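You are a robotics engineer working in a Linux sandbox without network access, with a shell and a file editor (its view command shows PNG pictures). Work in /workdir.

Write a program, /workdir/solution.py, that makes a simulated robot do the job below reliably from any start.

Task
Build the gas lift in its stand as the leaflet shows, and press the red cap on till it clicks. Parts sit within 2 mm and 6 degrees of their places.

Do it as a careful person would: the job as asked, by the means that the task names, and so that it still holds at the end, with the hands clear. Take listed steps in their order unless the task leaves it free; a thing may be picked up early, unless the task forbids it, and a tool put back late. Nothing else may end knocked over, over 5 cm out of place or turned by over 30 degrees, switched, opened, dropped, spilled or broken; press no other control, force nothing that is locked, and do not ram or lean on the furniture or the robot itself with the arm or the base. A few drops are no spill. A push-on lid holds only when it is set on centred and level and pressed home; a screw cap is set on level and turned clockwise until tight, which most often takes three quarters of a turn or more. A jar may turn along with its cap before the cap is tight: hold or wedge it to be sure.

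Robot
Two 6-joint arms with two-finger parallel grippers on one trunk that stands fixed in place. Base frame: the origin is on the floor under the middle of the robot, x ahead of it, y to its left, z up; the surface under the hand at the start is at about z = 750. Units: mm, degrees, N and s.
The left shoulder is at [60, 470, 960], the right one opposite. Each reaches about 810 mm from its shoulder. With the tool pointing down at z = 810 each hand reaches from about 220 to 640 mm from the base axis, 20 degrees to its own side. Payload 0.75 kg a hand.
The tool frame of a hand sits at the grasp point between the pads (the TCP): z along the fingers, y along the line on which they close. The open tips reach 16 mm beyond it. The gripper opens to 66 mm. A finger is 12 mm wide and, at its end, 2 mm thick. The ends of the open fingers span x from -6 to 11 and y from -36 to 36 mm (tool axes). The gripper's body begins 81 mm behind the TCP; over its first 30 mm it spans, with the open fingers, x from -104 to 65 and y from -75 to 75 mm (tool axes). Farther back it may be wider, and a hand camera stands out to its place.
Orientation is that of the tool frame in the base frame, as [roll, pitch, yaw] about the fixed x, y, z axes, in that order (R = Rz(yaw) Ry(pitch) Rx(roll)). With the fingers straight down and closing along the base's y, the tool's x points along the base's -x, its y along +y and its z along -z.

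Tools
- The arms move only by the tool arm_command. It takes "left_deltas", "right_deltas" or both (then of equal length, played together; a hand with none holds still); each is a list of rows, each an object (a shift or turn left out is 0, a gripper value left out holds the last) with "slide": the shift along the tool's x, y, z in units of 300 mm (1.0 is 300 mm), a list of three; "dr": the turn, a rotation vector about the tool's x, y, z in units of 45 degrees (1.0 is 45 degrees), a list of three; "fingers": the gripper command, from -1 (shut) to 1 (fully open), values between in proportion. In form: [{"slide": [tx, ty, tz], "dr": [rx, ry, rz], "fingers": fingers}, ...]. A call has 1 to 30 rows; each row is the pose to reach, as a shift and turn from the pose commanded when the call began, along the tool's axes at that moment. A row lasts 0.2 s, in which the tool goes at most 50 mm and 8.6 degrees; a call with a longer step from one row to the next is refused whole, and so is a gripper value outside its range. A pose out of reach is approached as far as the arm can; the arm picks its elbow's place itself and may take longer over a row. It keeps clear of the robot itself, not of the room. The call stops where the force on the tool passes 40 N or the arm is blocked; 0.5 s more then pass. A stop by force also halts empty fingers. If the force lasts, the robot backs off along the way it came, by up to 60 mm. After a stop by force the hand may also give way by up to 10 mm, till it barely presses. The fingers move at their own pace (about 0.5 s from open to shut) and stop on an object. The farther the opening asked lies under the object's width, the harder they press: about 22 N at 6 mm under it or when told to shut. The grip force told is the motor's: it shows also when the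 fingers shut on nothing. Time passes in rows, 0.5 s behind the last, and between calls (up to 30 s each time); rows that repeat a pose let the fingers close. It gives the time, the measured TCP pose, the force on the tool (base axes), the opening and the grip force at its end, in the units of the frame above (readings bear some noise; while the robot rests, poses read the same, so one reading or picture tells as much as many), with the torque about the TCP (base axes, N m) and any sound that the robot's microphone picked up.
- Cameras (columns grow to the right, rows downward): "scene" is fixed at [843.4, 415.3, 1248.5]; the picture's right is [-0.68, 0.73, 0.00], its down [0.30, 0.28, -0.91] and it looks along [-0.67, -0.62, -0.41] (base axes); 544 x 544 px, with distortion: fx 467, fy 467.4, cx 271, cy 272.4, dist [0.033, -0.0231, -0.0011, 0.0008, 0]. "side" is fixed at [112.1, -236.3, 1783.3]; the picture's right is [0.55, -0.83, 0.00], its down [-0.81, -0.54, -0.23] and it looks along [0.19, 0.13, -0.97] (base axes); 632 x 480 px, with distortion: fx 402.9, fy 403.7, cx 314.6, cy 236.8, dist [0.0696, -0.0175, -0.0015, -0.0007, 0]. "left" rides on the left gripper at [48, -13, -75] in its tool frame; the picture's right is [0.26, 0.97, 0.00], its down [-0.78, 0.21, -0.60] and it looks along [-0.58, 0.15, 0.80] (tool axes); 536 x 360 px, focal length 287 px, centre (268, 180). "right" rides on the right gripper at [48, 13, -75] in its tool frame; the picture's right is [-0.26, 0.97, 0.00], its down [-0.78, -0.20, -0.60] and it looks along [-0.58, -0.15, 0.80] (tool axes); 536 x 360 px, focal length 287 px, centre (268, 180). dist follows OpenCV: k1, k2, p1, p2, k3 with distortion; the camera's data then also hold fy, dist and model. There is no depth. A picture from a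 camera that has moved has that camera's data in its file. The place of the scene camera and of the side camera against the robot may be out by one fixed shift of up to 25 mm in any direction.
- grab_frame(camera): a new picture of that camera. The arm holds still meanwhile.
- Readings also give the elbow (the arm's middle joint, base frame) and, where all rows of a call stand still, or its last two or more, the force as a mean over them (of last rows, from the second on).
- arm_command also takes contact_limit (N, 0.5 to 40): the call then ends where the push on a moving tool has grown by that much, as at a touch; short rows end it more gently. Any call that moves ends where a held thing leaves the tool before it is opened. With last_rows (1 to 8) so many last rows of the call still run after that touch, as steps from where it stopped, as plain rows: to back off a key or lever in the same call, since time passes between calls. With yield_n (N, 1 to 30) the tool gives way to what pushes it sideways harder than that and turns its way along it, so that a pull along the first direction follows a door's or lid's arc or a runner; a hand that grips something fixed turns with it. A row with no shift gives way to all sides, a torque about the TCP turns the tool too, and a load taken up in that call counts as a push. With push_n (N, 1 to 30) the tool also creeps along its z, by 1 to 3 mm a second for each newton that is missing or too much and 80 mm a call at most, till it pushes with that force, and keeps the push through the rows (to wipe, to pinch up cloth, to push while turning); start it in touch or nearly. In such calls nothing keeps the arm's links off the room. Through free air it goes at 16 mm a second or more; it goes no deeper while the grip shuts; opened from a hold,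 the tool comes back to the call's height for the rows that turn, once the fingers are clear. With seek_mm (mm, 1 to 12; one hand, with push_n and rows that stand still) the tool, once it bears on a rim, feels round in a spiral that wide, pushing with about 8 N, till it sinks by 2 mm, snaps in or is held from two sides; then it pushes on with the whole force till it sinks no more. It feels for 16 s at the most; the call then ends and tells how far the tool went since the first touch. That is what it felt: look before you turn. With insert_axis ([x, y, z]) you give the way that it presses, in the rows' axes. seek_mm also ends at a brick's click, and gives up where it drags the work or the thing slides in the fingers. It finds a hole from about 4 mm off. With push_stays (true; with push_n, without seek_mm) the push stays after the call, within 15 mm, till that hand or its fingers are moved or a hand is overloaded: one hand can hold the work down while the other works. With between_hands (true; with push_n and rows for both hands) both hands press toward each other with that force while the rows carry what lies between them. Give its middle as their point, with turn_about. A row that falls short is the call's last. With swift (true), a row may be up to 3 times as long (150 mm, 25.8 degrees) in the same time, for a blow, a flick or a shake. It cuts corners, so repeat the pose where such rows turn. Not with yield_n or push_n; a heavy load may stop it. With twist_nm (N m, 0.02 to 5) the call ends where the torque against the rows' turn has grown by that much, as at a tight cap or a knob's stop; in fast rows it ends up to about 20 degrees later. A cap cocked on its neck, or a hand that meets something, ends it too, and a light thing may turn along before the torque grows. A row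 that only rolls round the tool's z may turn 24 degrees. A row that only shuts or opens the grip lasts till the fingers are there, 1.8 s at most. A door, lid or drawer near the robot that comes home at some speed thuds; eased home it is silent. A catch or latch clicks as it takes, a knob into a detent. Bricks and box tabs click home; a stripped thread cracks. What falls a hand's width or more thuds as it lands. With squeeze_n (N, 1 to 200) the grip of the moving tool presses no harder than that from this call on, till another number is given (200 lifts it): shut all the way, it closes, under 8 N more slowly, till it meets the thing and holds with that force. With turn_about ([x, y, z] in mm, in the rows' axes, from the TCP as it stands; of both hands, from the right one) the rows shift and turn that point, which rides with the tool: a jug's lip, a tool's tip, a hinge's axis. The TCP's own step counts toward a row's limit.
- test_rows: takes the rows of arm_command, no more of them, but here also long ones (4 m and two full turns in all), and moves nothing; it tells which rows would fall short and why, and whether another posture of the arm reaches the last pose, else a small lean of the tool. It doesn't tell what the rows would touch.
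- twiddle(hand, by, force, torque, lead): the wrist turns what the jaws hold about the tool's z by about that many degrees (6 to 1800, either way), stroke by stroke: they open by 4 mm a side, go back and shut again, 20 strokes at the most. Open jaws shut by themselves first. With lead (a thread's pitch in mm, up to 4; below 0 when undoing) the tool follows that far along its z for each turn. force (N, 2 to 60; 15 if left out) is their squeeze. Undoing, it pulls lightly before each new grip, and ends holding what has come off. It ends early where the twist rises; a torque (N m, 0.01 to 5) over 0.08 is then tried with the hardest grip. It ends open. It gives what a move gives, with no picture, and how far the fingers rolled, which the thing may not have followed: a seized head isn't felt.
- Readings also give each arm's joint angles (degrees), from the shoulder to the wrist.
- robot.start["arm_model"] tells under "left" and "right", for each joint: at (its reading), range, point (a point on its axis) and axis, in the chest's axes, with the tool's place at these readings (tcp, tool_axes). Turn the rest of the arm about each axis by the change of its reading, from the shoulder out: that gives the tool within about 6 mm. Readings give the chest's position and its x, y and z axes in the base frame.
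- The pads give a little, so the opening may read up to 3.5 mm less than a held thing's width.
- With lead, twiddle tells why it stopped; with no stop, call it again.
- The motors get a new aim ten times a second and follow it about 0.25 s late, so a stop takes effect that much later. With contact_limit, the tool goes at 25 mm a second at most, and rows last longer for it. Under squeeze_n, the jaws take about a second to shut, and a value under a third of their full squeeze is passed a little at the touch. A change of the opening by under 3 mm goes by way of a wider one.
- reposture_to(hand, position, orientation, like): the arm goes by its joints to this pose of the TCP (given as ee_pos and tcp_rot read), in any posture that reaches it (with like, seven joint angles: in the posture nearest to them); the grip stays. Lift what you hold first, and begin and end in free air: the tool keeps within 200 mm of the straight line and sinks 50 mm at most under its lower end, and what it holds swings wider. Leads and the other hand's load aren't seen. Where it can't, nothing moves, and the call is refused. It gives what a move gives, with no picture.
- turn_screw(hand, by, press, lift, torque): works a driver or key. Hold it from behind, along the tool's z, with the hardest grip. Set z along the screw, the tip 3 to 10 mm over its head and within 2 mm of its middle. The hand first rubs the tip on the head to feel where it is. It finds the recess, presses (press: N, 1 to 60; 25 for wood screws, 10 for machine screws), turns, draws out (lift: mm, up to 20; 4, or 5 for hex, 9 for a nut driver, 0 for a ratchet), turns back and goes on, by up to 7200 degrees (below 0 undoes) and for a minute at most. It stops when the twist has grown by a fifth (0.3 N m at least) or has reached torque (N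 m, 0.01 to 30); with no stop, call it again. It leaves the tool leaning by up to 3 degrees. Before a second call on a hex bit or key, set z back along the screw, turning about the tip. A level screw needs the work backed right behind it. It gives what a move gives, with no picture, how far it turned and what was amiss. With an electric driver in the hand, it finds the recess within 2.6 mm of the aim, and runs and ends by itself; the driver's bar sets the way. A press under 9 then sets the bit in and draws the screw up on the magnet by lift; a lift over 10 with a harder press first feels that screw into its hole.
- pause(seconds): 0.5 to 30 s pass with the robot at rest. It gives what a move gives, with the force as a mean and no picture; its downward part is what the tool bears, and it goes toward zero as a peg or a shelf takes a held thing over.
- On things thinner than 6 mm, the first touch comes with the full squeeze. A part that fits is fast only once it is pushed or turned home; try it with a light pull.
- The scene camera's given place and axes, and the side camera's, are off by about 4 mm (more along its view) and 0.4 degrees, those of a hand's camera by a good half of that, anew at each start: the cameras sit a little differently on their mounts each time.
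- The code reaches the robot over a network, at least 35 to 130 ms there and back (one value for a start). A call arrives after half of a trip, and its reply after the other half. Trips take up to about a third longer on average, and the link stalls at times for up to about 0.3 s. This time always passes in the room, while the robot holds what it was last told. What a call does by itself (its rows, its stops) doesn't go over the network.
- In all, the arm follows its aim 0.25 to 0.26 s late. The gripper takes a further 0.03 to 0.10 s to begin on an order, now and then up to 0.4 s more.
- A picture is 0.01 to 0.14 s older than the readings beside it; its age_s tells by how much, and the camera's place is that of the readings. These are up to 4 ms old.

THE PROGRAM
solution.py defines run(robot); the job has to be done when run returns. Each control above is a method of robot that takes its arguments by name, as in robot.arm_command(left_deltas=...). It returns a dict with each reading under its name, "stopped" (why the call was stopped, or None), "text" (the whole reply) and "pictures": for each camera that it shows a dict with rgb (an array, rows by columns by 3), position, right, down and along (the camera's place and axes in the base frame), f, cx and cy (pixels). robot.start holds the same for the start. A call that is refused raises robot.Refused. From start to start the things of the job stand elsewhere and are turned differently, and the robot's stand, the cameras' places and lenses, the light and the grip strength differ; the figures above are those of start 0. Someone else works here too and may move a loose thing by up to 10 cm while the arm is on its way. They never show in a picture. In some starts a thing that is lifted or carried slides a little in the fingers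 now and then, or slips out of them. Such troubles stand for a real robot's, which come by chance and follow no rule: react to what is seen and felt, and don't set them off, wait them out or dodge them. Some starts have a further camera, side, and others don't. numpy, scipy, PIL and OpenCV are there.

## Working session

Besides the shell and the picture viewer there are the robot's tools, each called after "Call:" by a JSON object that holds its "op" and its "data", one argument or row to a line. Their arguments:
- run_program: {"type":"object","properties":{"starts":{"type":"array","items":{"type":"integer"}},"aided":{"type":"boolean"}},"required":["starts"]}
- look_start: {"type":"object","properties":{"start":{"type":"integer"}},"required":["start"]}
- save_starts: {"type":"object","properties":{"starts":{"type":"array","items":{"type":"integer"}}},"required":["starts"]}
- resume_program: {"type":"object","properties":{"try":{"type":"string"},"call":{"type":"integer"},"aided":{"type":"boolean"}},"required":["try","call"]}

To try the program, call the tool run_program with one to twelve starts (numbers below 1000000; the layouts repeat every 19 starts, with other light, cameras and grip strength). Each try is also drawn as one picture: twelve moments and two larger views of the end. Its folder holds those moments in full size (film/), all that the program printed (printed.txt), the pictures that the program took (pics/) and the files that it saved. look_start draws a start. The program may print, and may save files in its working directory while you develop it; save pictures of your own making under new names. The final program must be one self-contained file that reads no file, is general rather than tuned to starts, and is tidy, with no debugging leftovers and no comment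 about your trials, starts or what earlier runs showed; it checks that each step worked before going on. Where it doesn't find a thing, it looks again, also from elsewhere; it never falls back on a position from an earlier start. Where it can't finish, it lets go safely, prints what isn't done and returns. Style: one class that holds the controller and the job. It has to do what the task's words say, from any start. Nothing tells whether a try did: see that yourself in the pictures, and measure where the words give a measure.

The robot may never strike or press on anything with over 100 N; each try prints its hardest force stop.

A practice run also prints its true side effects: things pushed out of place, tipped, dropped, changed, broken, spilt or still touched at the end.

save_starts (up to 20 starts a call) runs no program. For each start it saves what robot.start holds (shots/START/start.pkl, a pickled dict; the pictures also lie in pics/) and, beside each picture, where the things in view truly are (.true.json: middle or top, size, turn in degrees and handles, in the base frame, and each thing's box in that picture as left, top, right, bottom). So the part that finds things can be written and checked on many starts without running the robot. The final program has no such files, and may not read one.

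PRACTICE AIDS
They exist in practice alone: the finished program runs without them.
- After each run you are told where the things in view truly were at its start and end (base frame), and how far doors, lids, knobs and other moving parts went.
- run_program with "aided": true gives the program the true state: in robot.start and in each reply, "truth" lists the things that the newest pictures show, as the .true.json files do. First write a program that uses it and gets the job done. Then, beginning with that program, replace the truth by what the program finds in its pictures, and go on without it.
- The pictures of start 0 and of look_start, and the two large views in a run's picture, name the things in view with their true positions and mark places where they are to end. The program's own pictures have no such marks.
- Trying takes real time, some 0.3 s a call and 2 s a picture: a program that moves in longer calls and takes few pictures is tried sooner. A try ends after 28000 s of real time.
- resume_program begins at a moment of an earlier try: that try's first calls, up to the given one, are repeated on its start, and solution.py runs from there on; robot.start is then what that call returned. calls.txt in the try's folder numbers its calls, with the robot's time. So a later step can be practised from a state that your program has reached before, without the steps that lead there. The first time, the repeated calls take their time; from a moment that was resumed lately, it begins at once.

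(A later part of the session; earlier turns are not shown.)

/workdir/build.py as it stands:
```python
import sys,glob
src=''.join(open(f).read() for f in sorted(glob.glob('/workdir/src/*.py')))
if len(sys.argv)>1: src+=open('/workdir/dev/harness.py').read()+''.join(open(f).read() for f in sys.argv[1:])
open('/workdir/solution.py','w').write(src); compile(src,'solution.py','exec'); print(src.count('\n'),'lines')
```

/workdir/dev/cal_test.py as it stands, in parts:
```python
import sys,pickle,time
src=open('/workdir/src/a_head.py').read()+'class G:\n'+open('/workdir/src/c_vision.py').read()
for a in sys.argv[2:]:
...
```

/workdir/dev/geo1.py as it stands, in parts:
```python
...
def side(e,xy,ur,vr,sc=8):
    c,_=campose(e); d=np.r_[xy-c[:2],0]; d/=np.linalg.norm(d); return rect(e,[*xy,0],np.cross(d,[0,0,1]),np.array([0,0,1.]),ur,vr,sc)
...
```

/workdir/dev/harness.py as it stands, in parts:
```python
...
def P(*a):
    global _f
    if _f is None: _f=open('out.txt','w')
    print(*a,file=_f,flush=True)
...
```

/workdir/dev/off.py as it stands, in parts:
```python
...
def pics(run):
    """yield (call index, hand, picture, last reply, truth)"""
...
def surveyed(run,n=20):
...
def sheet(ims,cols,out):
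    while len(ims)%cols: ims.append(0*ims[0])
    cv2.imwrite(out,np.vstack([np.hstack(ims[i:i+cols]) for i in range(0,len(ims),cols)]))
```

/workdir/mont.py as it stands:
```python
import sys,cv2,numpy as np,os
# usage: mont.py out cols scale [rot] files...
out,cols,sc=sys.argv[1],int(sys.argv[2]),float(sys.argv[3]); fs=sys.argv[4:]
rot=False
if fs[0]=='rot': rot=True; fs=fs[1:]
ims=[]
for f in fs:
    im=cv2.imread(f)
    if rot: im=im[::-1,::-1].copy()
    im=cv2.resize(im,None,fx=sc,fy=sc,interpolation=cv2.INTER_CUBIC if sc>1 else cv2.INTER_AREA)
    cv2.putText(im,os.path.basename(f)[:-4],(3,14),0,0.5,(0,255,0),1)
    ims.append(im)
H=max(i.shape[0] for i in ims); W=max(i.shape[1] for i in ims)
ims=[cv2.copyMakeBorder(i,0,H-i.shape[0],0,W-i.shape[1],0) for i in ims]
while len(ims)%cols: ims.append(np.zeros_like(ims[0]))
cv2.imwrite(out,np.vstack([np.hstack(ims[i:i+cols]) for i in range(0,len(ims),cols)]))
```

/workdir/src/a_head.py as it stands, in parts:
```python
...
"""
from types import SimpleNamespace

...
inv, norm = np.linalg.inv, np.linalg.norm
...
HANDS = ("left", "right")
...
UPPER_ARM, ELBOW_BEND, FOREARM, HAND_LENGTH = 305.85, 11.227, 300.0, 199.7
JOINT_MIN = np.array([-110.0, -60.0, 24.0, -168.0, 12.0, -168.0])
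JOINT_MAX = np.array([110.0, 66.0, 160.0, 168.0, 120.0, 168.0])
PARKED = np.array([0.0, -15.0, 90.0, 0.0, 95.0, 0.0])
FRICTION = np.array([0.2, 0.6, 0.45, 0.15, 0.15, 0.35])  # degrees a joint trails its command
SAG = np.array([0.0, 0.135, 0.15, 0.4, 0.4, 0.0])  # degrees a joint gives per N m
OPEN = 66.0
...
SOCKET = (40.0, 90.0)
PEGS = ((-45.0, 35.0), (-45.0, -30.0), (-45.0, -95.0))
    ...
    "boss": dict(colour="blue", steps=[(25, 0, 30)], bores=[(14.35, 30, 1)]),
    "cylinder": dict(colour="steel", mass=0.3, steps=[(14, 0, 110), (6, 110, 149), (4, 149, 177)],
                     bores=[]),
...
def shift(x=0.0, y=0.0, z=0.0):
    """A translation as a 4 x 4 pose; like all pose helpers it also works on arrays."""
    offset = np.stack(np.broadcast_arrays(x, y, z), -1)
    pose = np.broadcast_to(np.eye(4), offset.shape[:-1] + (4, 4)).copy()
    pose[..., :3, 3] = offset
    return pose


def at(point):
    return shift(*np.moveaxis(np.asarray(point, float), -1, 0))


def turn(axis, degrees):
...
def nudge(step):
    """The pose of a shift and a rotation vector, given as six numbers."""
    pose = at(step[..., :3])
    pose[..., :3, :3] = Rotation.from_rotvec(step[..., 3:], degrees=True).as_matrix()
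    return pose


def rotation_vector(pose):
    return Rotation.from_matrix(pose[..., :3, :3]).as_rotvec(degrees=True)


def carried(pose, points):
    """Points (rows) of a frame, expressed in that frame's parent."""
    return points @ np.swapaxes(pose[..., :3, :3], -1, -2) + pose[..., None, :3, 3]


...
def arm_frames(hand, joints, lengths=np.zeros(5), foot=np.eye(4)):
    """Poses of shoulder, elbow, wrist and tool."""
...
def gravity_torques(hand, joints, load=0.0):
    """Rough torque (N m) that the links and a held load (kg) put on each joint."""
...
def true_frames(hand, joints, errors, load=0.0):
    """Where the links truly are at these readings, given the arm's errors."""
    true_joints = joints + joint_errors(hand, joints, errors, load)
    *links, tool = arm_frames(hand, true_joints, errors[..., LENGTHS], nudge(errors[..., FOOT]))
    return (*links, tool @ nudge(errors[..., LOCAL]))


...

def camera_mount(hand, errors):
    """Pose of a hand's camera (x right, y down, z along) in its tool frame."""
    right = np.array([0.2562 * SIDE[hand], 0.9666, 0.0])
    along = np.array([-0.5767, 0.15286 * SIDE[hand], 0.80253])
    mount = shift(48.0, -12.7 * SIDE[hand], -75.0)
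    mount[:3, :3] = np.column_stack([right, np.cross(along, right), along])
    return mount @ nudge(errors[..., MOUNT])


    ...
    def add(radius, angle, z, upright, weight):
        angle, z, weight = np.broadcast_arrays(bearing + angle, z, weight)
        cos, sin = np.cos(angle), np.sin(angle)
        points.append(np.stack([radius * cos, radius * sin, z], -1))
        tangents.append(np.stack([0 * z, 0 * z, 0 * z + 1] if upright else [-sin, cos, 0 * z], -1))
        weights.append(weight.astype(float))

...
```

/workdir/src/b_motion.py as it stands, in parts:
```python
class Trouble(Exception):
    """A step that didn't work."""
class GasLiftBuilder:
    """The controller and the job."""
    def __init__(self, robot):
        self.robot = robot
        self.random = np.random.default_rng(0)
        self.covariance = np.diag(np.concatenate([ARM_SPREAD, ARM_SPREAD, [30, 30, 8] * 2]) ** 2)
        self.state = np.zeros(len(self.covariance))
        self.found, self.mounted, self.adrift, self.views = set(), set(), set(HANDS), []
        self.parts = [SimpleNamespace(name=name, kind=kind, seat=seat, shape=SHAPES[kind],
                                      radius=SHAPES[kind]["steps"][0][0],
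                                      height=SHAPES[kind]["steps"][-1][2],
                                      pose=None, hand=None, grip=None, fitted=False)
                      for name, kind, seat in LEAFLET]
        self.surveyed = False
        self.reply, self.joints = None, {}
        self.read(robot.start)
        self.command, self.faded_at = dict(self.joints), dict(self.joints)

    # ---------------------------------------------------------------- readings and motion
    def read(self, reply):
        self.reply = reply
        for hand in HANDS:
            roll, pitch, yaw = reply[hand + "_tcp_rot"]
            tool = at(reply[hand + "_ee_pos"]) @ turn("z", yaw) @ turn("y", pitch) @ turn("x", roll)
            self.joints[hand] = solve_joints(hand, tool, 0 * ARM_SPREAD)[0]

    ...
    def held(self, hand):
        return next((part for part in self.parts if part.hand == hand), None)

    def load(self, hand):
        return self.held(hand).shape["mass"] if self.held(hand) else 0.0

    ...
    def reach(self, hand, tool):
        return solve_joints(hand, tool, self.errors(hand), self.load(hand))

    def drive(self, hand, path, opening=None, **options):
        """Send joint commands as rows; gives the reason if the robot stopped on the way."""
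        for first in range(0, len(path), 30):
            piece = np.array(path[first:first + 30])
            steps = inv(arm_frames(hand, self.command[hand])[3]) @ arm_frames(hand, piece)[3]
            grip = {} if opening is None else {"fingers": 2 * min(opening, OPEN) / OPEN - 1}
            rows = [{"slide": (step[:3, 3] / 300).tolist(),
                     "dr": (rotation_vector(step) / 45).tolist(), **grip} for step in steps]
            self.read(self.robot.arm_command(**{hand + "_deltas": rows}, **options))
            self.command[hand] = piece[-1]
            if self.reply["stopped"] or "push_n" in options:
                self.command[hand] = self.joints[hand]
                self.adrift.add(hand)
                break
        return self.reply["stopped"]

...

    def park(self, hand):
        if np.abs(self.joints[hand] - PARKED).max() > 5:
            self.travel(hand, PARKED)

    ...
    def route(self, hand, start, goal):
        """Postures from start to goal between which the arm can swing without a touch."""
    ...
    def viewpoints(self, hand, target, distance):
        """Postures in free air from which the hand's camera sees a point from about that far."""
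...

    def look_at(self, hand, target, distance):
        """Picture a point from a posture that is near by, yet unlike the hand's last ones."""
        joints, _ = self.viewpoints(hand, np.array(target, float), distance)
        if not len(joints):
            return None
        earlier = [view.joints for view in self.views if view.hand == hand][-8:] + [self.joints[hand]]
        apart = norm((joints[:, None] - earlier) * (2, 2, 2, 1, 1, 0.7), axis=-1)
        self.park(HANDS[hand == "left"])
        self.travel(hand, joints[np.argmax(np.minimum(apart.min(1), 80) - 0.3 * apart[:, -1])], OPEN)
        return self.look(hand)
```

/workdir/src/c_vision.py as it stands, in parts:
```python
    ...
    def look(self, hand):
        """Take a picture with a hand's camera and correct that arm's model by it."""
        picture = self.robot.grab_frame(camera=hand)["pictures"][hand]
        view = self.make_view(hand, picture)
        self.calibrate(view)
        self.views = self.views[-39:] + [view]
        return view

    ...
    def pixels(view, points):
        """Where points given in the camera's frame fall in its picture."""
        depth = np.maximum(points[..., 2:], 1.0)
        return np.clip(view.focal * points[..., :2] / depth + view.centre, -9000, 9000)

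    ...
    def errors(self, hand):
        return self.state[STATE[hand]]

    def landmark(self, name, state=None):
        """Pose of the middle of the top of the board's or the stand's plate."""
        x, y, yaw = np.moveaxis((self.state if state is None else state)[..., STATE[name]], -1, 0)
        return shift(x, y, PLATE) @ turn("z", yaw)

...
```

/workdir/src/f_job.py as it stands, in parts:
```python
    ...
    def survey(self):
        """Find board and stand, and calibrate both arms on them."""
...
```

```bash
cd /workdir; python - <<'EOF'
p='/workdir/src/b_motion.py'; s=open(p).read()
a=s.index("    def drive(self"); b=s.index("    def park(self")
s=s[:a]+'''    def drive(self, hand, commands, opening=None, **options):
        """Send joint commands as rows; gives the reason if the robot stopped on the way."""
        path = [self.command[hand]]
        for command in commands:
            path += joint_line(hand, path[-1], command, 48, 8.5)
        grip = {} if opening is None else {"fingers": 2 * min(opening, OPEN) / OPEN - 1}
        for first in range(1, len(path), 30):
            piece = np.array(path[first:first + 30])
            steps = inv(arm_frames(hand, self.command[hand])[3]) @ arm_frames(hand, piece)[3]
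            rows = [{"slide": (step[:3, 3] / 300).tolist(),
                     "dr": (rotation_vector(step) / 45).tolist(), **grip} for step in steps]
            self.read(self.robot.arm_command(**{hand + "_deltas": rows}, **options))
            self.command[hand] = piece[-1]
            if self.reply["stopped"] or "push_n" in options:
                self.command[hand] = self.wanted[hand] = self.joints[hand]
                self.adrift.add(hand)
                break
        return self.reply["stopped"]

    def stay(self, hand, opening=None, rows=3, **options):
        return self.drive(hand, [self.command[hand]] * rows, opening, **options)

    def anchor_command(self, hand):
        """In free air, make the robot's commanded pose the one that rows are reckoned from."""
        tool = arm_frames(hand, self.command[hand])[3]
        angles = Rotation.from_matrix(tool[:3, :3]).as_euler("xyz", degrees=True)
        try:
            self.read(self.robot.reposture_to(hand=hand, position=tool[:3, 3].tolist(),
                                              orientation=angles.tolist(),
                                              like=list(self.reply[hand + "_joint angles"])))
            self.adrift.discard(hand)
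        except self.robot.Refused:
            pass

    def follow(self, hand, path, opening=None, **options):
        """Take the joints along a path, with commands that allow for their sag and friction."""
        commands = []
        for joints in [*path, path[-1]]:
            self.lean[hand] = np.clip(self.lean[hand] + (joints - self.wanted[hand]) / 0.15, -1, 1)
            self.wanted[hand] = joints
            commands.append(joints + self.trim[hand] + FRICTION * self.lean[hand]
                            - SAG * gravity_torques(hand, joints, self.load(hand)))
        return self.drive(hand, commands, opening, **options)

    def tool_line(self, hand, start, end, pace):
        """Joint angles that take the tool straight from one pose to another."""
        step = np.concatenate([(end - start)[:3, 3], rotation_vector(end @ inv(start))])
        shares = np.linspace(0, 1, int(norm(step) / pace) + 2)[1:, None]
        centre = at(start[:3, 3])
        path, _ = self.reach(hand, centre @ nudge(shares * step) @ inv(centre) @ start)
        if np.any((path < JOINT_MIN - JOINT_RESERVE) | (path > JOINT_MAX + JOINT_RESERVE)):
            raise Trouble(f"the {hand} arm can't reach far enough")
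        return list(path)

    def aim(self, hand):
        """Where the tool was last meant to be."""
        return true_frames(hand, self.wanted[hand], self.errors(hand), self.load(hand))[3]

    def steer(self, hand, tool, pace=10, opening=None, **options):
        return self.follow(hand, self.tool_line(hand, self.aim(hand), tool, pace), opening, **options)

    def settle(self, hand, tool, tolerance, opening=None):
        """Come down to a pose in free air, again and again from one side till the tool is there."""
        for gain in (0.9, 0.6, 0.5, 0.4, 0.4, 0):
            down = np.array(self.tool_line(hand, shift(z=12) @ tool, tool, 3))
            swing = np.where(down[0] - down[-1] > -0.1, 0.4, -0.4) * (np.abs(down[0] - down[-1]) < 0.4)
            down += np.linspace(1, 0, len(down))[:, None] * swing
            there = self.tool_line(hand, self.aim(hand), shift(z=12) @ tool, 15)
            if self.follow(hand, [*there, down[0], *down], opening):
                raise Trouble(f"the {hand} hand met something: {self.reply['stopped']}")
            miss = self.wanted[hand] - self.joints[hand]
            if norm((self.tool(hand) - tool)[:3, 3] * (1, 1, 0.6)) < tolerance:
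                break
            self.trim[hand] = np.clip(self.trim[hand] + gain * miss, -2, 2)

    def travel(self, hand, goal, opening=None):
        """Go through free air to these joint angles."""
        stops, path = self.route(hand, self.joints[hand], goal), []
        for start, end in zip(stops, stops[1:]):
            leg = joint_line(hand, start, end, *((25, 6) if self.held(hand) else (40, 8)))
            path += [(start + leg[0]) / 2, *leg[:-1], ([start, *leg][-2] + 2 * end) / 3, end]
        self.trim[hand] = np.zeros(6)
        if self.follow(hand, path, opening):
            raise Trouble(f"the {hand} arm was stopped on its way: {self.reply['stopped']}")
        if hand in self.adrift or np.abs(self.joints[hand] - goal).max() > 3:
            self.anchor_command(hand)

'''+s[b:]
s=s.replace('''        self.command, self.faded_at = dict(self.joints), dict(self.joints)
''','''        self.command, self.wanted, self.faded_at = (dict(self.joints) for _ in range(3))
        self.lean, self.trim = ({hand: np.zeros(6) for hand in HANDS} for _ in range(2))
''')
a=s.index("    def look_at(self")
s=s[:a]+'''    def look_at(self, hand, target, distance, side=(0, 0, 0)):
        """Picture a point from a posture unlike the hand's last ones, if possible from one side."""
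        joints, eyes = self.viewpoints(hand, np.array(target, float), distance)
        if not len(joints):
            return None
        earlier = [view.joints for view in self.views if view.hand == hand][-8:] + [self.joints[hand]]
        apart = norm((joints[:, None] - earlier) * (2, 2, 2, 1, 1, 0.7), axis=-1)
        facing = (eyes - target) @ side / norm(eyes - target, axis=1)
        merit = np.minimum(apart.min(1), 80) - 0.3 * apart[:, -1] + 400 * facing
        self.park(HANDS[hand == "left"])
        self.travel(hand, joints[merit.argmax()], OPEN)
        return self.look(hand)

'''
open(p,'w').write(s)
p='/workdir/src/a_head.py'; s=open(p).read()
s=s.replace("JOINT_MIN = np.array([-110.0, -60.0, 24.0, -168.0, 12.0, -168.0])\nJOINT_MAX = np.array([110.0, 66.0, 160.0, 168.0, 120.0, 168.0])",
"JOINT_MIN = np.array([-110.0, -60.0, 31.0, -120.0, 18.0, -165.0])\nJOINT_MAX = np.array([110.0, 64.0, 160.0, 120.0, 118.0, 165.0])\nJOINT_RESERVE = np.array([9.0, 4.0, 8.0, 20.0, 6.0, 10.0])  # beyond the planned range, for corrections")
s=s.replace('''def camera_mount(hand, errors):''','''def joint_line(hand, start, end, millimetres, degrees):
    """Postures on a line up to end, so close that the tool's steps stay within the limits."""
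    for count in itertools.count(2):
        path = np.linspace(start, end, count)
        tools = arm_frames(hand, path)[3]
        steps = inv(tools[:-1]) @ tools[1:]
        if (norm(steps[:, :3, 3], axis=1).max() < millimetres and np.abs(path[1] - start).max() < 14
                and norm(rotation_vector(steps), axis=1).max() < degrees):
            return list(path[1:])


def camera_mount(hand, errors):''').replace("from types import","import itertools\nfrom types import")
s=s.replace('"cylinder": dict(colour="steel"','"cylinder": dict(colour=None')
open(p,'w').write(s)
EOF
cat > dev/e12.py <<'EOF'
TN={'tube':'outer tube','cap':'retaining cap','buffer':'rubber buffer'}
def main(rec):
    g=GasLiftBuilder(rec); t=time.process_time()
    g.survey(); B=g.landmark('board')
    g.parts[0].pose=B@shift(*SOCKET)
    for p,peg in zip(g.parts[2:5],PEGS): p.pose=B@shift(*peg,8)
    off=np.r_[B[:2,3]-rec.truth['gas lift parts board']['centre'][:2],0]
    for p in (g.parts[5],g.parts[1],g.parts[6]):
        t=rec.truth[TN[p.kind]]; p.pose=at(t['centre']+off)@turn('z',t['yaw'])@turn('x',t['tilt'])@shift(z=-p.height/2)
    g.surveyed=True
    for p in (g.parts[5],g.parts[1],g.parts[6]):
        c=(p.pose@shift(z=p.height/2))[:3,3]
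        for az in (90,210,330):
            v=g.look_at(HANDS[int(c[1]<0)],c,125+p.height*0.8,turn('z',az)[:3,0]+(0,0,0.5)); P(p.kind,az,v and (v.camera[:3,3]-c,v.anchored))
EOF
python build.py dev/e12.py
```

```text
985 lines
```

Call:
{"op": "run_program", "data": {
  "starts": [0,3,4,9,17,1,2,11],
  "aided": true
}}

```text
start 0: the program ran to its end; ended at 143 s after 67 calls; force stops 0; side effects: none; picture: runs/010_start0/film.png
truly, at the start (base frame, mm): gas lift stand middle [323.0, 171.0, 771.0], turned -89.0 degrees; gas cylinder middle [335.0, -50.0, 851.0], turned -93.0 degrees; rubber buffer middle [286.0, -232.0, 770.0], turned -16.0 degrees; bearing washer middle [248.0, -101.0, 771.0], turned -93.0 degrees; ball cage middle [244.0, -165.0, 772.0], turned -93.0 degrees; bearing washer middle [241.0, -230.0, 771.0], turned -93.0 degrees; outer tube middle [205.0, -372.0, 775.0], turned -3.0 degrees; retaining cap middle [277.0, 21.0, 761.0], turned 5.0 degrees; tension knob middle [614.0, -389.0, 846.0], turned to 720.0 degrees (shut 0.0, open 2160.0); rocking housing middle [669.0, -385.0, 809.0], turned to -0.0 degrees (shut 0.0, open 12.0); gas lift column middle [696.0, -384.0, 1078.0], slid to 100.0 (shut 0.0, open 100.0); gas lift leaflet middle [620.0, 40.0, 963.0], turned -90.0 degrees; height lever middle [689.0, -592.0, 800.0], turned to -0.0 degrees (shut 0.0, open 10.0); tilt mechanism middle [680.0, -385.0, 773.0], turned -86.0 degrees; screw middle [486.0, 274.0, 821.0], turned -90.0 degrees; gas lift parts board middle [291.0, -138.0, 766.0], turned -93.0 degrees
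truly, at the end (base frame, mm): gas lift stand middle [325.0, 229.0, 771.0], turned -87.0 degrees; gas cylinder middle [335.0, -50.0, 851.0], turned -93.0 degrees; rubber buffer middle [286.0, -232.0, 770.0], turned -16.0 degrees; bearing washer middle [248.0, -101.0, 771.0], turned -93.0 degrees; ball cage middle [244.0, -165.0, 772.0], turned -93.0 degrees; bearing washer middle [241.0, -230.0, 771.0], turned -93.0 degrees; outer tube middle [205.0, -372.0, 775.0], turned -3.0 degrees; retaining cap middle [277.0, 21.0, 761.0], turned 5.0 degrees; gas lift parts board middle [291.0, -138.0, 766.0], turned -93.0 degrees; screw middle [486.0, 274.0, 821.0], turned -90.0 degrees; gas lift leaflet middle [620.0, 40.0, 963.0], turned -90.0 degrees; gas lift column middle [696.0, -384.0, 1078.0], slid to 100.0 (shut 0.0, open 100.0); chair seat middle [678.0, 82.0, 790.0], turned -90.0 degrees; flat screwdriver middle [668.0, -192.0, 764.0], turned 6.0 degrees; tension knob middle [614.0, -389.0, 846.0], turned to 720.0 degrees (shut 0.0, open 2160.0)
truly, parts that move: tension knob turns from 0 (shut) to 2160 (open) degrees: 720 at the start, 720 to 720 on the way, 720 at the end; rocking housing turns from 0 (shut) to 12 (open) degrees: -0 at the start, -0 to -0 on the way, -0 at the end; gas lift column slides from 0 (shut) to 100 (open) mm: 100 at the start, 100 to 100 on the way, 100 at the end; height lever turns from 0 (shut) to 10 (open) degrees: -0 at the start, -0 to -0 on the way, -0 at the end

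start 3: the program ran to its end; ended at 153 s after 70 calls; force stops 0; side effects: none; picture: runs/010_start3/film.png
truly, at the start (base frame, mm): gas lift stand middle [448.0, 207.0, 771.0], turned 111.0 degrees; gas cylinder middle [507.0, -10.0, 851.0], turned -92.0 degrees; rubber buffer middle [477.0, 50.0, 764.0], turned 79.0 degrees; bearing washer middle [420.0, -61.0, 771.0], turned -92.0 degrees; ball cage middle [417.0, -126.0, 772.0], turned -92.0 degrees; bearing washer middle [414.0, -191.0, 771.0], turned -92.0 degrees; outer tube middle [417.0, -339.0, 774.0], turned 179.0 degrees; retaining cap middle [391.0, 73.0, 759.0], turned -155.0 degrees; gas lift parts board middle [463.0, -98.0, 766.0], turned -92.0 degrees; screw middle [636.0, 324.0, 821.0], turned -90.0 degrees
truly, at the end (base frame, mm): gas lift stand middle [448.0, 207.0, 771.0], turned 111.0 degrees; gas cylinder middle [507.0, -10.0, 851.0], turned -92.0 degrees; rubber buffer middle [477.0, 50.0, 764.0], turned 79.0 degrees; bearing washer middle [420.0, -61.0, 771.0], turned -92.0 degrees; ball cage middle [417.0, -126.0, 772.0], turned -92.0 degrees; bearing washer middle [414.0, -191.0, 771.0], turned -92.0 degrees; outer tube middle [417.0, -339.0, 774.0], turned 179.0 degrees; retaining cap middle [391.0, 73.0, 759.0], turned -155.0 degrees; gas lift parts board middle [463.0, -98.0, 766.0], turned -92.0 degrees; screw middle [636.0, 324.0, 821.0], turned -90.0 degrees; gas lift leaflet middle [770.0, 90.0, 963.0], turned -90.0 degrees; flat screwdriver middle [818.0, -142.0, 764.0], turned 6.0 degrees; chair seat middle [828.0, 132.0, 790.0], turned -90.0 degrees
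truly, parts that move: tension knob turns from 0 (shut) to 2160 (open) degrees: 720 at the start, 720 to 720 on the way, 720 at the end; gas lift column slides from 0 (shut) to 100 (open) mm: 100 at the start, 100 to 100 on the way, 100 at the end; rocking housing turns from 0 (shut) to 12 (open) degrees: -0 at the start, -0 to -0 on the way, -0 at the end; height lever turns from 0 (shut) to 10 (open) degrees: -0 at the start, -0 to -0 on the way, -0 at the end

start 4: the program ran to its end; ended at 124 s after 62 calls; force stops 0; side effects: none; picture: runs/010_start4/film.png
truly, at the start (base frame, mm): gas lift stand middle [448.0, 95.0, 771.0], turned -101.0 degrees; gas cylinder middle [511.0, -95.0, 851.0], turned -92.0 degrees; rubber buffer middle [355.0, -346.0, 758.0], turned 10.0 degrees; bearing washer middle [425.0, -148.0, 771.0], turned -92.0 degrees; ball cage middle [423.0, -213.0, 772.0], turned -92.0 degrees; bearing washer middle [421.0, -278.0, 771.0], turned -92.0 degrees; outer tube middle [422.0, -81.0, 825.0], turned 57.0 degrees; retaining cap middle [494.0, -24.0, 761.0], turned 172.0 degrees; gas lift parts board middle [469.0, -184.0, 766.0], turned -92.0 degrees; screw middle [636.0, 224.0, 821.0], turned -90.0 degrees; gas lift leaflet middle [770.0, -10.0, 963.0], turned -90.0 degrees
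truly, at the end (base frame, mm): gas lift stand middle [448.0, 95.0, 771.0], turned -101.0 degrees; gas cylinder middle [511.0, -95.0, 851.0], turned -92.0 degrees; rubber buffer middle [355.0, -346.0, 758.0], turned 10.0 degrees; bearing washer middle [425.0, -148.0, 771.0], turned -92.0 degrees; ball cage middle [423.0, -213.0, 772.0], turned -92.0 degrees; bearing washer middle [421.0, -278.0, 771.0], turned -92.0 degrees; outer tube middle [422.0, -81.0, 825.0], turned 57.0 degrees; retaining cap middle [494.0, -24.0, 761.0], turned 172.0 degrees; gas lift parts board middle [469.0, -184.0, 766.0], turned -92.0 degrees; flat screwdriver middle [818.0, -242.0, 764.0], turned 6.0 degrees; rocking housing middle [819.0, -435.0, 809.0], turned to -0.0 degrees (shut 0.0, open 12.0); tilt mechanism middle [830.0, -435.0, 773.0], turned -87.0 degrees
truly, parts that move: tension knob turns from 0 (shut) to 2160 (open) degrees: 720 at the start, 720 to 720 on the way, 720 at the end; rocking housing turns from 0 (shut) to 12 (open) degrees: -0 at the start, -0 to -0 on the way, -0 at the end

start 9: the program ran to its end; ended at 148 s after 68 calls; force stops 0; side effects: none; picture: runs/010_start9/film.png
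truly, at the start (base frame, mm): gas lift stand middle [425.0, 71.0, 771.0], turned -137.0 degrees; gas cylinder middle [502.0, -143.0, 851.0], turned -89.0 degrees; rubber buffer middle [463.0, -87.0, 764.0], turned -83.0 degrees; bearing washer middle [418.0, -199.0, 771.0], turned -89.0 degrees; ball cage middle [419.0, -264.0, 772.0], turned -89.0 degrees; bearing washer middle [420.0, -329.0, 771.0], turned -89.0 degrees; outer tube middle [465.0, -410.0, 813.0], turned -96.0 degrees; retaining cap middle [340.0, -142.0, 759.0], turned 17.0 degrees; screw middle [636.0, 174.0, 821.0], turned -90.0 degrees; gas lift parts board middle [464.0, -234.0, 766.0], turned -89.0 degrees; gas lift leaflet middle [770.0, -60.0, 963.0], turned -90.0 degrees
truly, at the end (base frame, mm): gas lift stand middle [425.0, 71.0, 771.0], turned -137.0 degrees; gas cylinder middle [502.0, -143.0, 851.0], turned -89.0 degrees; rubber buffer middle [463.0, -87.0, 764.0], turned -83.0 degrees; bearing washer middle [418.0, -199.0, 771.0], turned -89.0 degrees; ball cage middle [419.0, -264.0, 772.0], turned -89.0 degrees; bearing washer middle [420.0, -329.0, 771.0], turned -89.0 degrees; outer tube middle [465.0, -410.0, 813.0], turned -96.0 degrees; retaining cap middle [340.0, -142.0, 759.0], turned 17.0 degrees; gas lift parts board middle [464.0, -234.0, 766.0], turned -89.0 degrees; gas lift leaflet middle [770.0, -60.0, 963.0], turned -90.0 degrees; flat screwdriver middle [818.0, -292.0, 764.0], turned 6.0 degrees
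truly, parts that move: tension knob turns from 0 (shut) to 2160 (open) degrees: 720 at the start, 720 to 720 on the way, 720 at the end; gas lift column slides from 0 (shut) to 100 (open) mm: 100 at the start, 100 to 100 on the way, 100 at the end; rocking housing turns from 0 (shut) to 12 (open) degrees: -0 at the start, -0 to -0 on the way, -0 at the end; height lever turns from 0 (shut) to 10 (open) degrees: -0 at the start, -0 to -0 on the way, -0 at the end

start 17: the program ran to its end; ended at 154 s after 67 calls; force stops 0; side effects: none; picture: runs/010_start17/film.png
truly, at the start (base frame, mm): gas lift stand middle [340.0, 268.0, 771.0], turned 159.0 degrees; gas cylinder middle [461.0, -3.0, 851.0], turned -93.0 degrees; rubber buffer middle [302.0, -52.0, 758.0], turned 92.0 degrees; bearing washer middle [373.0, -53.0, 771.0], turned -93.0 degrees; ball cage middle [369.0, -118.0, 772.0], turned -93.0 degrees; bearing washer middle [366.0, -183.0, 771.0], turned -93.0 degrees; outer tube middle [458.0, -337.0, 775.0], turned 32.0 degrees; retaining cap middle [457.0, 60.0, 761.0], turned -5.0 degrees; gas lift parts board middle [416.0, -91.0, 766.0], turned -93.0 degrees; screw middle [586.0, 324.0, 821.0], turned -90.0 degrees; gas lift leaflet middle [720.0, 90.0, 963.0], turned -90.0 degrees; flat screwdriver middle [768.0, -142.0, 764.0], turned 6.0 degrees
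truly, at the end (base frame, mm): gas lift stand middle [340.0, 268.0, 771.0], turned 159.0 degrees; gas cylinder middle [461.0, -3.0, 851.0], turned -93.0 degrees; rubber buffer middle [302.0, -52.0, 758.0], turned 92.0 degrees; bearing washer middle [373.0, -53.0, 771.0], turned -93.0 degrees; ball cage middle [369.0, -118.0, 772.0], turned -93.0 degrees; bearing washer middle [366.0, -183.0, 771.0], turned -93.0 degrees; outer tube middle [458.0, -337.0, 775.0], turned 32.0 degrees; retaining cap middle [457.0, 60.0, 761.0], turned -5.0 degrees; gas lift parts board middle [416.0, -91.0, 766.0], turned -93.0 degrees; gas lift leaflet middle [720.0, 90.0, 963.0], turned -90.0 degrees; screw middle [586.0, 324.0, 821.0], turned -90.0 degrees; chair seat middle [778.0, 132.0, 790.0], turned -90.0 degrees; flat screwdriver middle [768.0, -142.0, 764.0], turned 6.0 degrees
truly, parts that move: tension knob turns from 0 (shut) to 2160 (open) degrees: 720 at the start, 720 to 720 on the way, 720 at the end; gas lift column slides from 0 (shut) to 100 (open) mm: 100 at the start, 100 to 100 on the way, 100 at the end; rocking housing turns from 0 (shut) to 12 (open) degrees: -0 at the start, -0 to -0 on the way, -0 at the end; height lever turns from 0 (shut) to 10 (open) degrees: -0 at the start, -0 to -0 on the way, -0 at the end

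start 1: the program ran to its end; ended at 161 s after 68 calls; force stops 0; side effects: none; picture: runs/010_start1/film.png
truly, at the start (base frame, mm): gas lift stand middle [431.0, 173.0, 771.0], turned 84.0 degrees; gas cylinder middle [440.0, -50.0, 851.0], turned -90.0 degrees; rubber buffer middle [319.0, 117.0, 758.0], turned -134.0 degrees; bearing washer middle [355.0, -105.0, 771.0], turned -90.0 degrees; ball cage middle [355.0, -170.0, 772.0], turned -90.0 degrees; bearing washer middle [355.0, -235.0, 771.0], turned -90.0 degrees; outer tube middle [356.0, -333.0, 813.0], turned 31.0 degrees; retaining cap middle [303.0, -16.0, 759.0], turned 43.0 degrees; gas lift parts board middle [400.0, -140.0, 766.0], turned -90.0 degrees; screw middle [586.0, 274.0, 821.0], turned -90.0 degrees; gas lift leaflet middle [720.0, 40.0, 963.0], turned -90.0 degrees
truly, at the end (base frame, mm): gas lift stand middle [431.0, 173.0, 771.0], turned 84.0 degrees; gas cylinder middle [440.0, -50.0, 851.0], turned -90.0 degrees; rubber buffer middle [319.0, 117.0, 758.0], turned -134.0 degrees; bearing washer middle [355.0, -105.0, 771.0], turned -90.0 degrees; ball cage middle [355.0, -170.0, 772.0], turned -90.0 degrees; bearing washer middle [355.0, -235.0, 771.0], turned -90.0 degrees; outer tube middle [356.0, -333.0, 813.0], turned 31.0 degrees; retaining cap middle [303.0, -16.0, 759.0], turned 43.0 degrees; gas lift parts board middle [400.0, -140.0, 766.0], turned -90.0 degrees; gas lift leaflet middle [720.0, 40.0, 963.0], turned -90.0 degrees; screw middle [586.0, 274.0, 821.0], turned -90.0 degrees
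truly, parts that move: gas lift column slides from 0 (shut) to 100 (open) mm: 100 at the start, 100 to 100 on the way, 100 at the end; tension knob turns from 0 (shut) to 2160 (open) degrees: 720 at the start, 720 to 720 on the way, 720 at the end; rocking housing turns from 0 (shut) to 12 (open) degrees: -0 at the start, -0 to -0 on the way, -0 at the end; height lever turns from 0 (shut) to 10 (open) degrees: -0 at the start, -0 to -0 on the way, -0 at the end

start 2: the program ran to its end; ended at 156 s after 70 calls; force stops 0; side effects: none; picture: runs/010_start2/film.png
truly, at the start (base frame, mm): gas lift stand middle [298.0, 247.0, 771.0], turned 36.0 degrees; gas cylinder middle [384.0, 74.0, 851.0], turned -95.0 degrees; rubber buffer middle [367.0, -41.0, 770.0], turned 46.0 degrees; bearing washer middle [295.0, 27.0, 771.0], turned -95.0 degrees; ball cage middle [289.0, -38.0, 772.0], turned -95.0 degrees; bearing washer middle [283.0, -103.0, 771.0], turned -95.0 degrees; outer tube middle [383.0, -130.0, 825.0], turned -104.0 degrees; retaining cap middle [379.0, -220.0, 759.0], turned -147.0 degrees; gas lift parts board middle [337.0, -12.0, 766.0], turned -95.0 degrees; screw middle [536.0, 374.0, 821.0], turned -90.0 degrees; gas lift leaflet middle [670.0, 140.0, 963.0], turned -90.0 degrees; screw middle [663.0, 367.0, 821.0], turned -90.0 degrees; flat screwdriver middle [718.0, -92.0, 764.0], turned 6.0 degrees; chair seat middle [728.0, 182.0, 790.0], turned -90.0 degrees; tension knob middle [664.0, -289.0, 846.0], turned to 720.0 degrees (shut 0.0, open 2160.0)
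truly, at the end (base frame, mm): gas lift stand middle [298.0, 247.0, 771.0], turned 36.0 degrees; gas cylinder middle [384.0, 74.0, 851.0], turned -95.0 degrees; rubber buffer middle [367.0, -41.0, 770.0], turned 46.0 degrees; bearing washer middle [295.0, 27.0, 771.0], turned -95.0 degrees; ball cage middle [289.0, -38.0, 772.0], turned -95.0 degrees; bearing washer middle [283.0, -103.0, 771.0], turned -95.0 degrees; outer tube middle [383.0, -130.0, 825.0], turned -104.0 degrees; retaining cap middle [379.0, -220.0, 759.0], turned -147.0 degrees; tension knob middle [664.0, -289.0, 846.0], turned to 720.0 degrees (shut 0.0, open 2160.0); gas lift parts board middle [337.0, -12.0, 766.0], turned -95.0 degrees; rocking housing middle [719.0, -285.0, 809.0], turned to -0.0 degrees (shut 0.0, open 12.0); tilt mechanism middle [730.0, -285.0, 773.0], turned -87.0 degrees; screw middle [536.0, 374.0, 821.0], turned -90.0 degrees; height lever middle [739.0, -492.0, 800.0], turned to -0.0 degrees (shut 0.0, open 10.0); gas lift column middle [746.0, -284.0, 1078.0], slid to 100.0 (shut 0.0, open 100.0)
truly, parts that move: tension knob turns from 0 (shut) to 2160 (open) degrees: 720 at the start, 720 to 720 on the way, 720 at the end; gas lift column slides from 0 (shut) to 100 (open) mm: 100 at the start, 100 to 100 on the way, 100 at the end; rocking housing turns from 0 (shut) to 12 (open) degrees: -0 at the start, -0 to -0 on the way, -0 at the end; height lever turns from 0 (shut) to 10 (open) degrees: -0 at the start, -0 to -0 on the way, -0 at the end

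start 11: the program ran to its end; ended at 158 s after 68 calls; force stops 0; side effects: none; picture: runs/010_start11/film.png
truly, at the start (base frame, mm): gas lift stand middle [425.0, 225.0, 771.0], turned -82.0 degrees; gas cylinder middle [425.0, -13.0, 851.0], turned -90.0 degrees; rubber buffer middle [373.0, -3.0, 770.0], turned 18.0 degrees; bearing washer middle [340.0, -68.0, 771.0], turned -90.0 degrees; ball cage middle [340.0, -133.0, 772.0], turned -90.0 degrees; bearing washer middle [340.0, -198.0, 771.0], turned -90.0 degrees; outer tube middle [514.0, -303.0, 775.0], turned 34.0 degrees; retaining cap middle [336.0, 72.0, 759.0], turned 54.0 degrees; gas lift parts board middle [385.0, -103.0, 766.0], turned -90.0 degrees; screw middle [586.0, 324.0, 821.0], turned -90.0 degrees; gas lift leaflet middle [720.0, 90.0, 963.0], turned -90.0 degrees
truly, at the end (base frame, mm): gas lift stand middle [425.0, 225.0, 771.0], turned -82.0 degrees; gas cylinder middle [425.0, -13.0, 851.0], turned -90.0 degrees; rubber buffer middle [373.0, -3.0, 770.0], turned 18.0 degrees; bearing washer middle [340.0, -68.0, 771.0], turned -90.0 degrees; ball cage middle [340.0, -133.0, 772.0], turned -90.0 degrees; bearing washer middle [340.0, -198.0, 771.0], turned -90.0 degrees; outer tube middle [514.0, -303.0, 775.0], turned 34.0 degrees; retaining cap middle [336.0, 72.0, 759.0], turned 54.0 degrees; gas lift parts board middle [385.0, -103.0, 766.0], turned -90.0 degrees; screw middle [586.0, 324.0, 821.0], turned -90.0 degrees; gas lift leaflet middle [720.0, 90.0, 963.0], turned -90.0 degrees; flat screwdriver middle [768.0, -142.0, 764.0], turned 6.0 degrees; chair seat middle [778.0, 132.0, 790.0], turned -90.0 degrees
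truly, parts that move: tension knob turns from 0 (shut) to 2160 (open) degrees: 720 at the start, 720 to 720 on the way, 720 at the end; rocking housing turns from 0 (shut) to 12 (open) degrees: -0 at the start, -0 to -0 on the way, -0 at the end; height lever turns from 0 (shut) to 10 (open) degrees: -0 at the start, -0 to -0 on the way, -0 at the end
```

```bash
cd /workdir; cat runs/010_start0/out.txt; python - <<'EOF'
import pickle
log=pickle.load(open('runs/010_start0/log.pkl','rb'))
for i,(n,kw,r) in enumerate(log):
    if i>50:
        print(i,n,r.get('time_s'),r.get('left_ee_pos'),r.get('right_ee_pos'),[(t['centre']) for t in r.get('truth',[]) if t['name']=='gas lift stand'] if n=='grab_frame' else '')
EOF
python mont.py my/a.png 3 0.9 $(ls runs/010_start0/pics/*.png | tail -9)
```

```text
tube 90 (array([ 50.19, 200.35, 189.41]), True)
tube 210 (array([-169.48,   36.57,  192.15]), True)
tube 330 (array([162.57, -61.84, 127.38]), True)
buffer 90 (array([-11.3 , 124.14, 100.95]), True)
buffer 210 (array([-113.06,  -51.59,  113.17]), True)
buffer 330 (array([113.13, -76.53, 105.64]), True)
cap 90 (array([  8.53, 124.42, 120.33]), True)
cap 210 (array([-110.74,  -44.71,  119.82]), True)
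cap 330 (array([ 41.58, -15.89, 161.6 ]), True)
51 grab_frame None None None [[323.0, 171.0, 771.0]]
52 arm_command 106.6 [363.5, 469.2, 1146.1] [333.4, -311.6, 1007.9] 
53 arm_command 110.0 [363.4, 469.3, 1146.1] [295.8, -409.6, 857.8] 
54 grab_frame None None None [[323.0, 171.0, 771.0]]
55 arm_command 113.8 [363.2, 469.4, 1146.1] [281.4, -175.8, 822.1] 
56 grab_frame None None None [[323.0, 171.0, 771.0]]
57 arm_command 118.6 [363.1, 469.4, 1146.1] [234.2, -245.6, 830.6] 
58 grab_frame None None None [[323.0, 171.0, 771.0]]
59 arm_command 123.7 [363.0, 469.5, 1146.2] [340.1, -258.8, 826.7] 
60 grab_frame None None None [[323.0, 171.0, 771.0]]
61 arm_command 128.9 [363.0, 469.8, 1146.2] [365.4, -469.5, 1147.1] 
62 arm_command 133.6 [279.4, 76.2, 823.3] [365.5, -469.8, 1147.9] 
63 grab_frame None None None [[325.0, 229.0, 771.0]]
64 arm_command 138.8 [235.4, 5.0, 822.8] [365.2, -469.9, 1149.2] 
65 grab_frame None None None [[325.0, 229.0, 771.0]]
66 arm_command 142.6 [295.0, 24.7, 834.8] [365.1, -470.1, 1149.5] 
67 grab_frame None None None [[325.0, 229.0, 771.0]]
```

View /workdir/my/a.png

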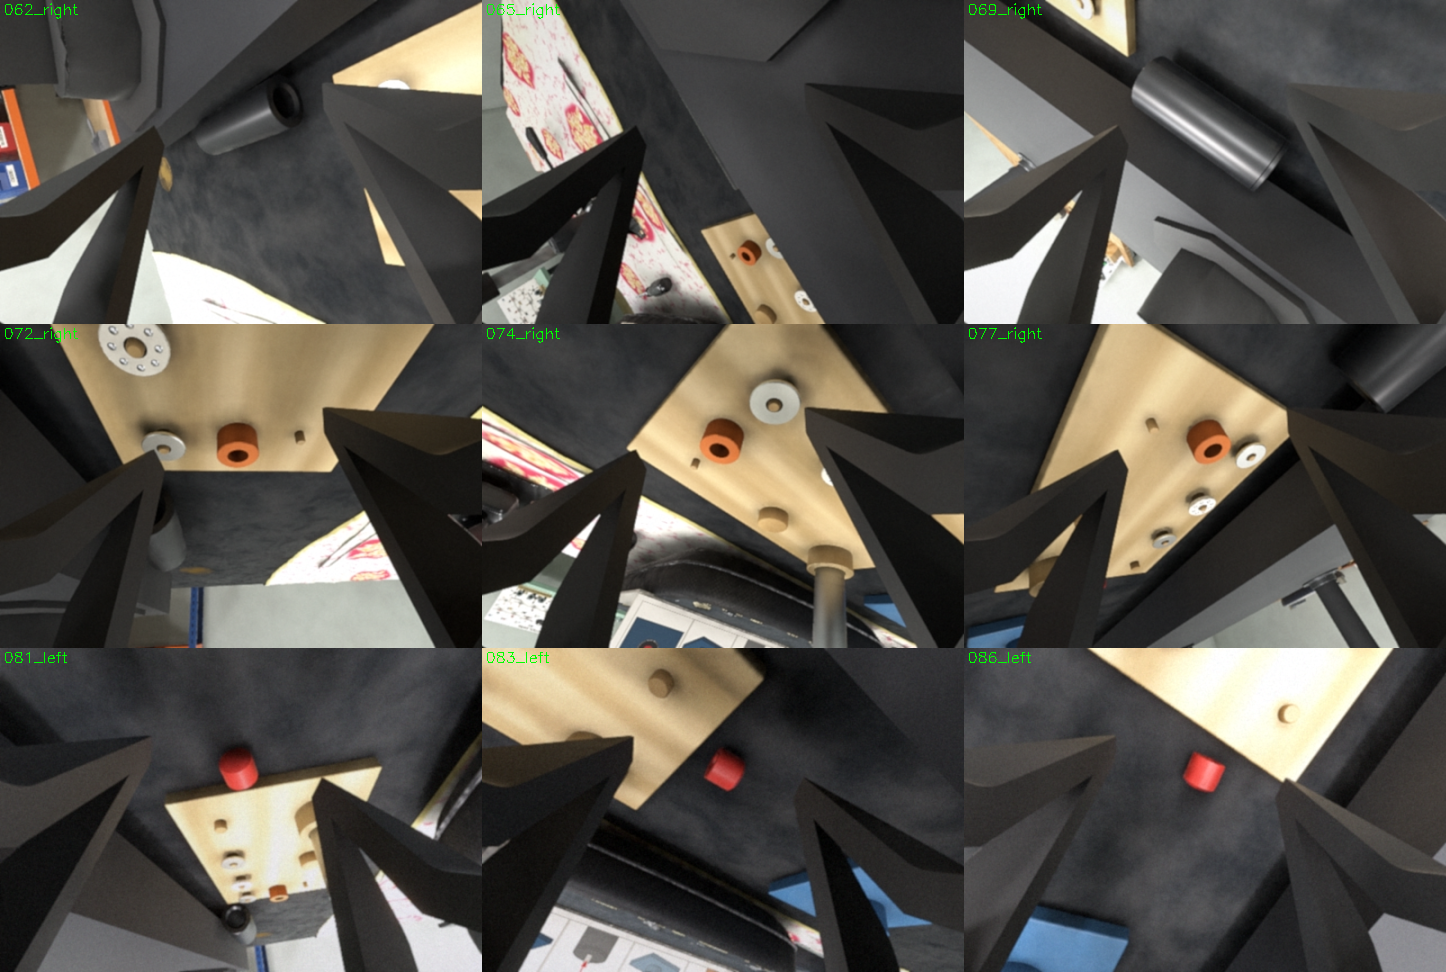

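```bash
cd /workdir; cat > dev/t1.py <<'EOF'
exec(open('/workdir/dev/off.py').read())
g=surveyed('runs/010_start0',29); ims=[]
for k in (21,22,25,12):
    v=g.views[k]; im=(255*(v.rgb/255)**0.6).astype(np.uint8)[...,::-1].copy(); print(v.camera[:3,3])
    for (x,z),c in(((152,812),(0,255,0)),((152,832),(0,0,255)),((172,832),(255,0,0)),((152,750),(0,255,255)),((172,750),(255,0,255))):
        P=carried(inv(v.camera),np.array([(x,y,z) for y in range(-600,300,12)],float)); P=P[P[:,2]>10]
        for p in g.pixels(v,P): cv2.circle(im,tuple(p.round().astype(int).tolist()),1,c,-1)
    ims.append(im)
sheet(ims,2,'my/a.png')
ims=[]
for run,ks in (('0',(20,27)),('3',(20,21)),('17',(20,26,27,28)),('4',(26,27)),('11',(20,21))):
    fs=[p['rgb'] for i,h,p,r,t in pics('runs/010_start'+run)]
    for k in ks:
        h=80 if k<23 else 32
        im=cv2.resize(fs[k][136-h:136+h,268-h:268+h],(260,260),interpolation=cv2.INTER_CUBIC); ims.append((255*(im/255)**0.55).astype(np.uint8)[...,::-1])
sheet(ims,4,'my/b.png')
EOF
python dev/t1.py
```

```text
[  38.07 -333.41  967.15]
[ 370.13 -431.82  902.38]
[ 401.68 -306.51  875.64]
[ 223.38  -91.22 1150.19]Traceback (most recent call last):
  File "/workdir/dev/t1.py", line 15, in <module>
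    im=cv2.resize(fs[k][136-h:136+h,268-h:268+h],(260,260),interpolation=cv2.INTER_CUBIC); ims.append((255*(im/255)**0.55).astype(np.uint8)[...,::-1])
                  ~~^^^
IndexError: list index out of range
```

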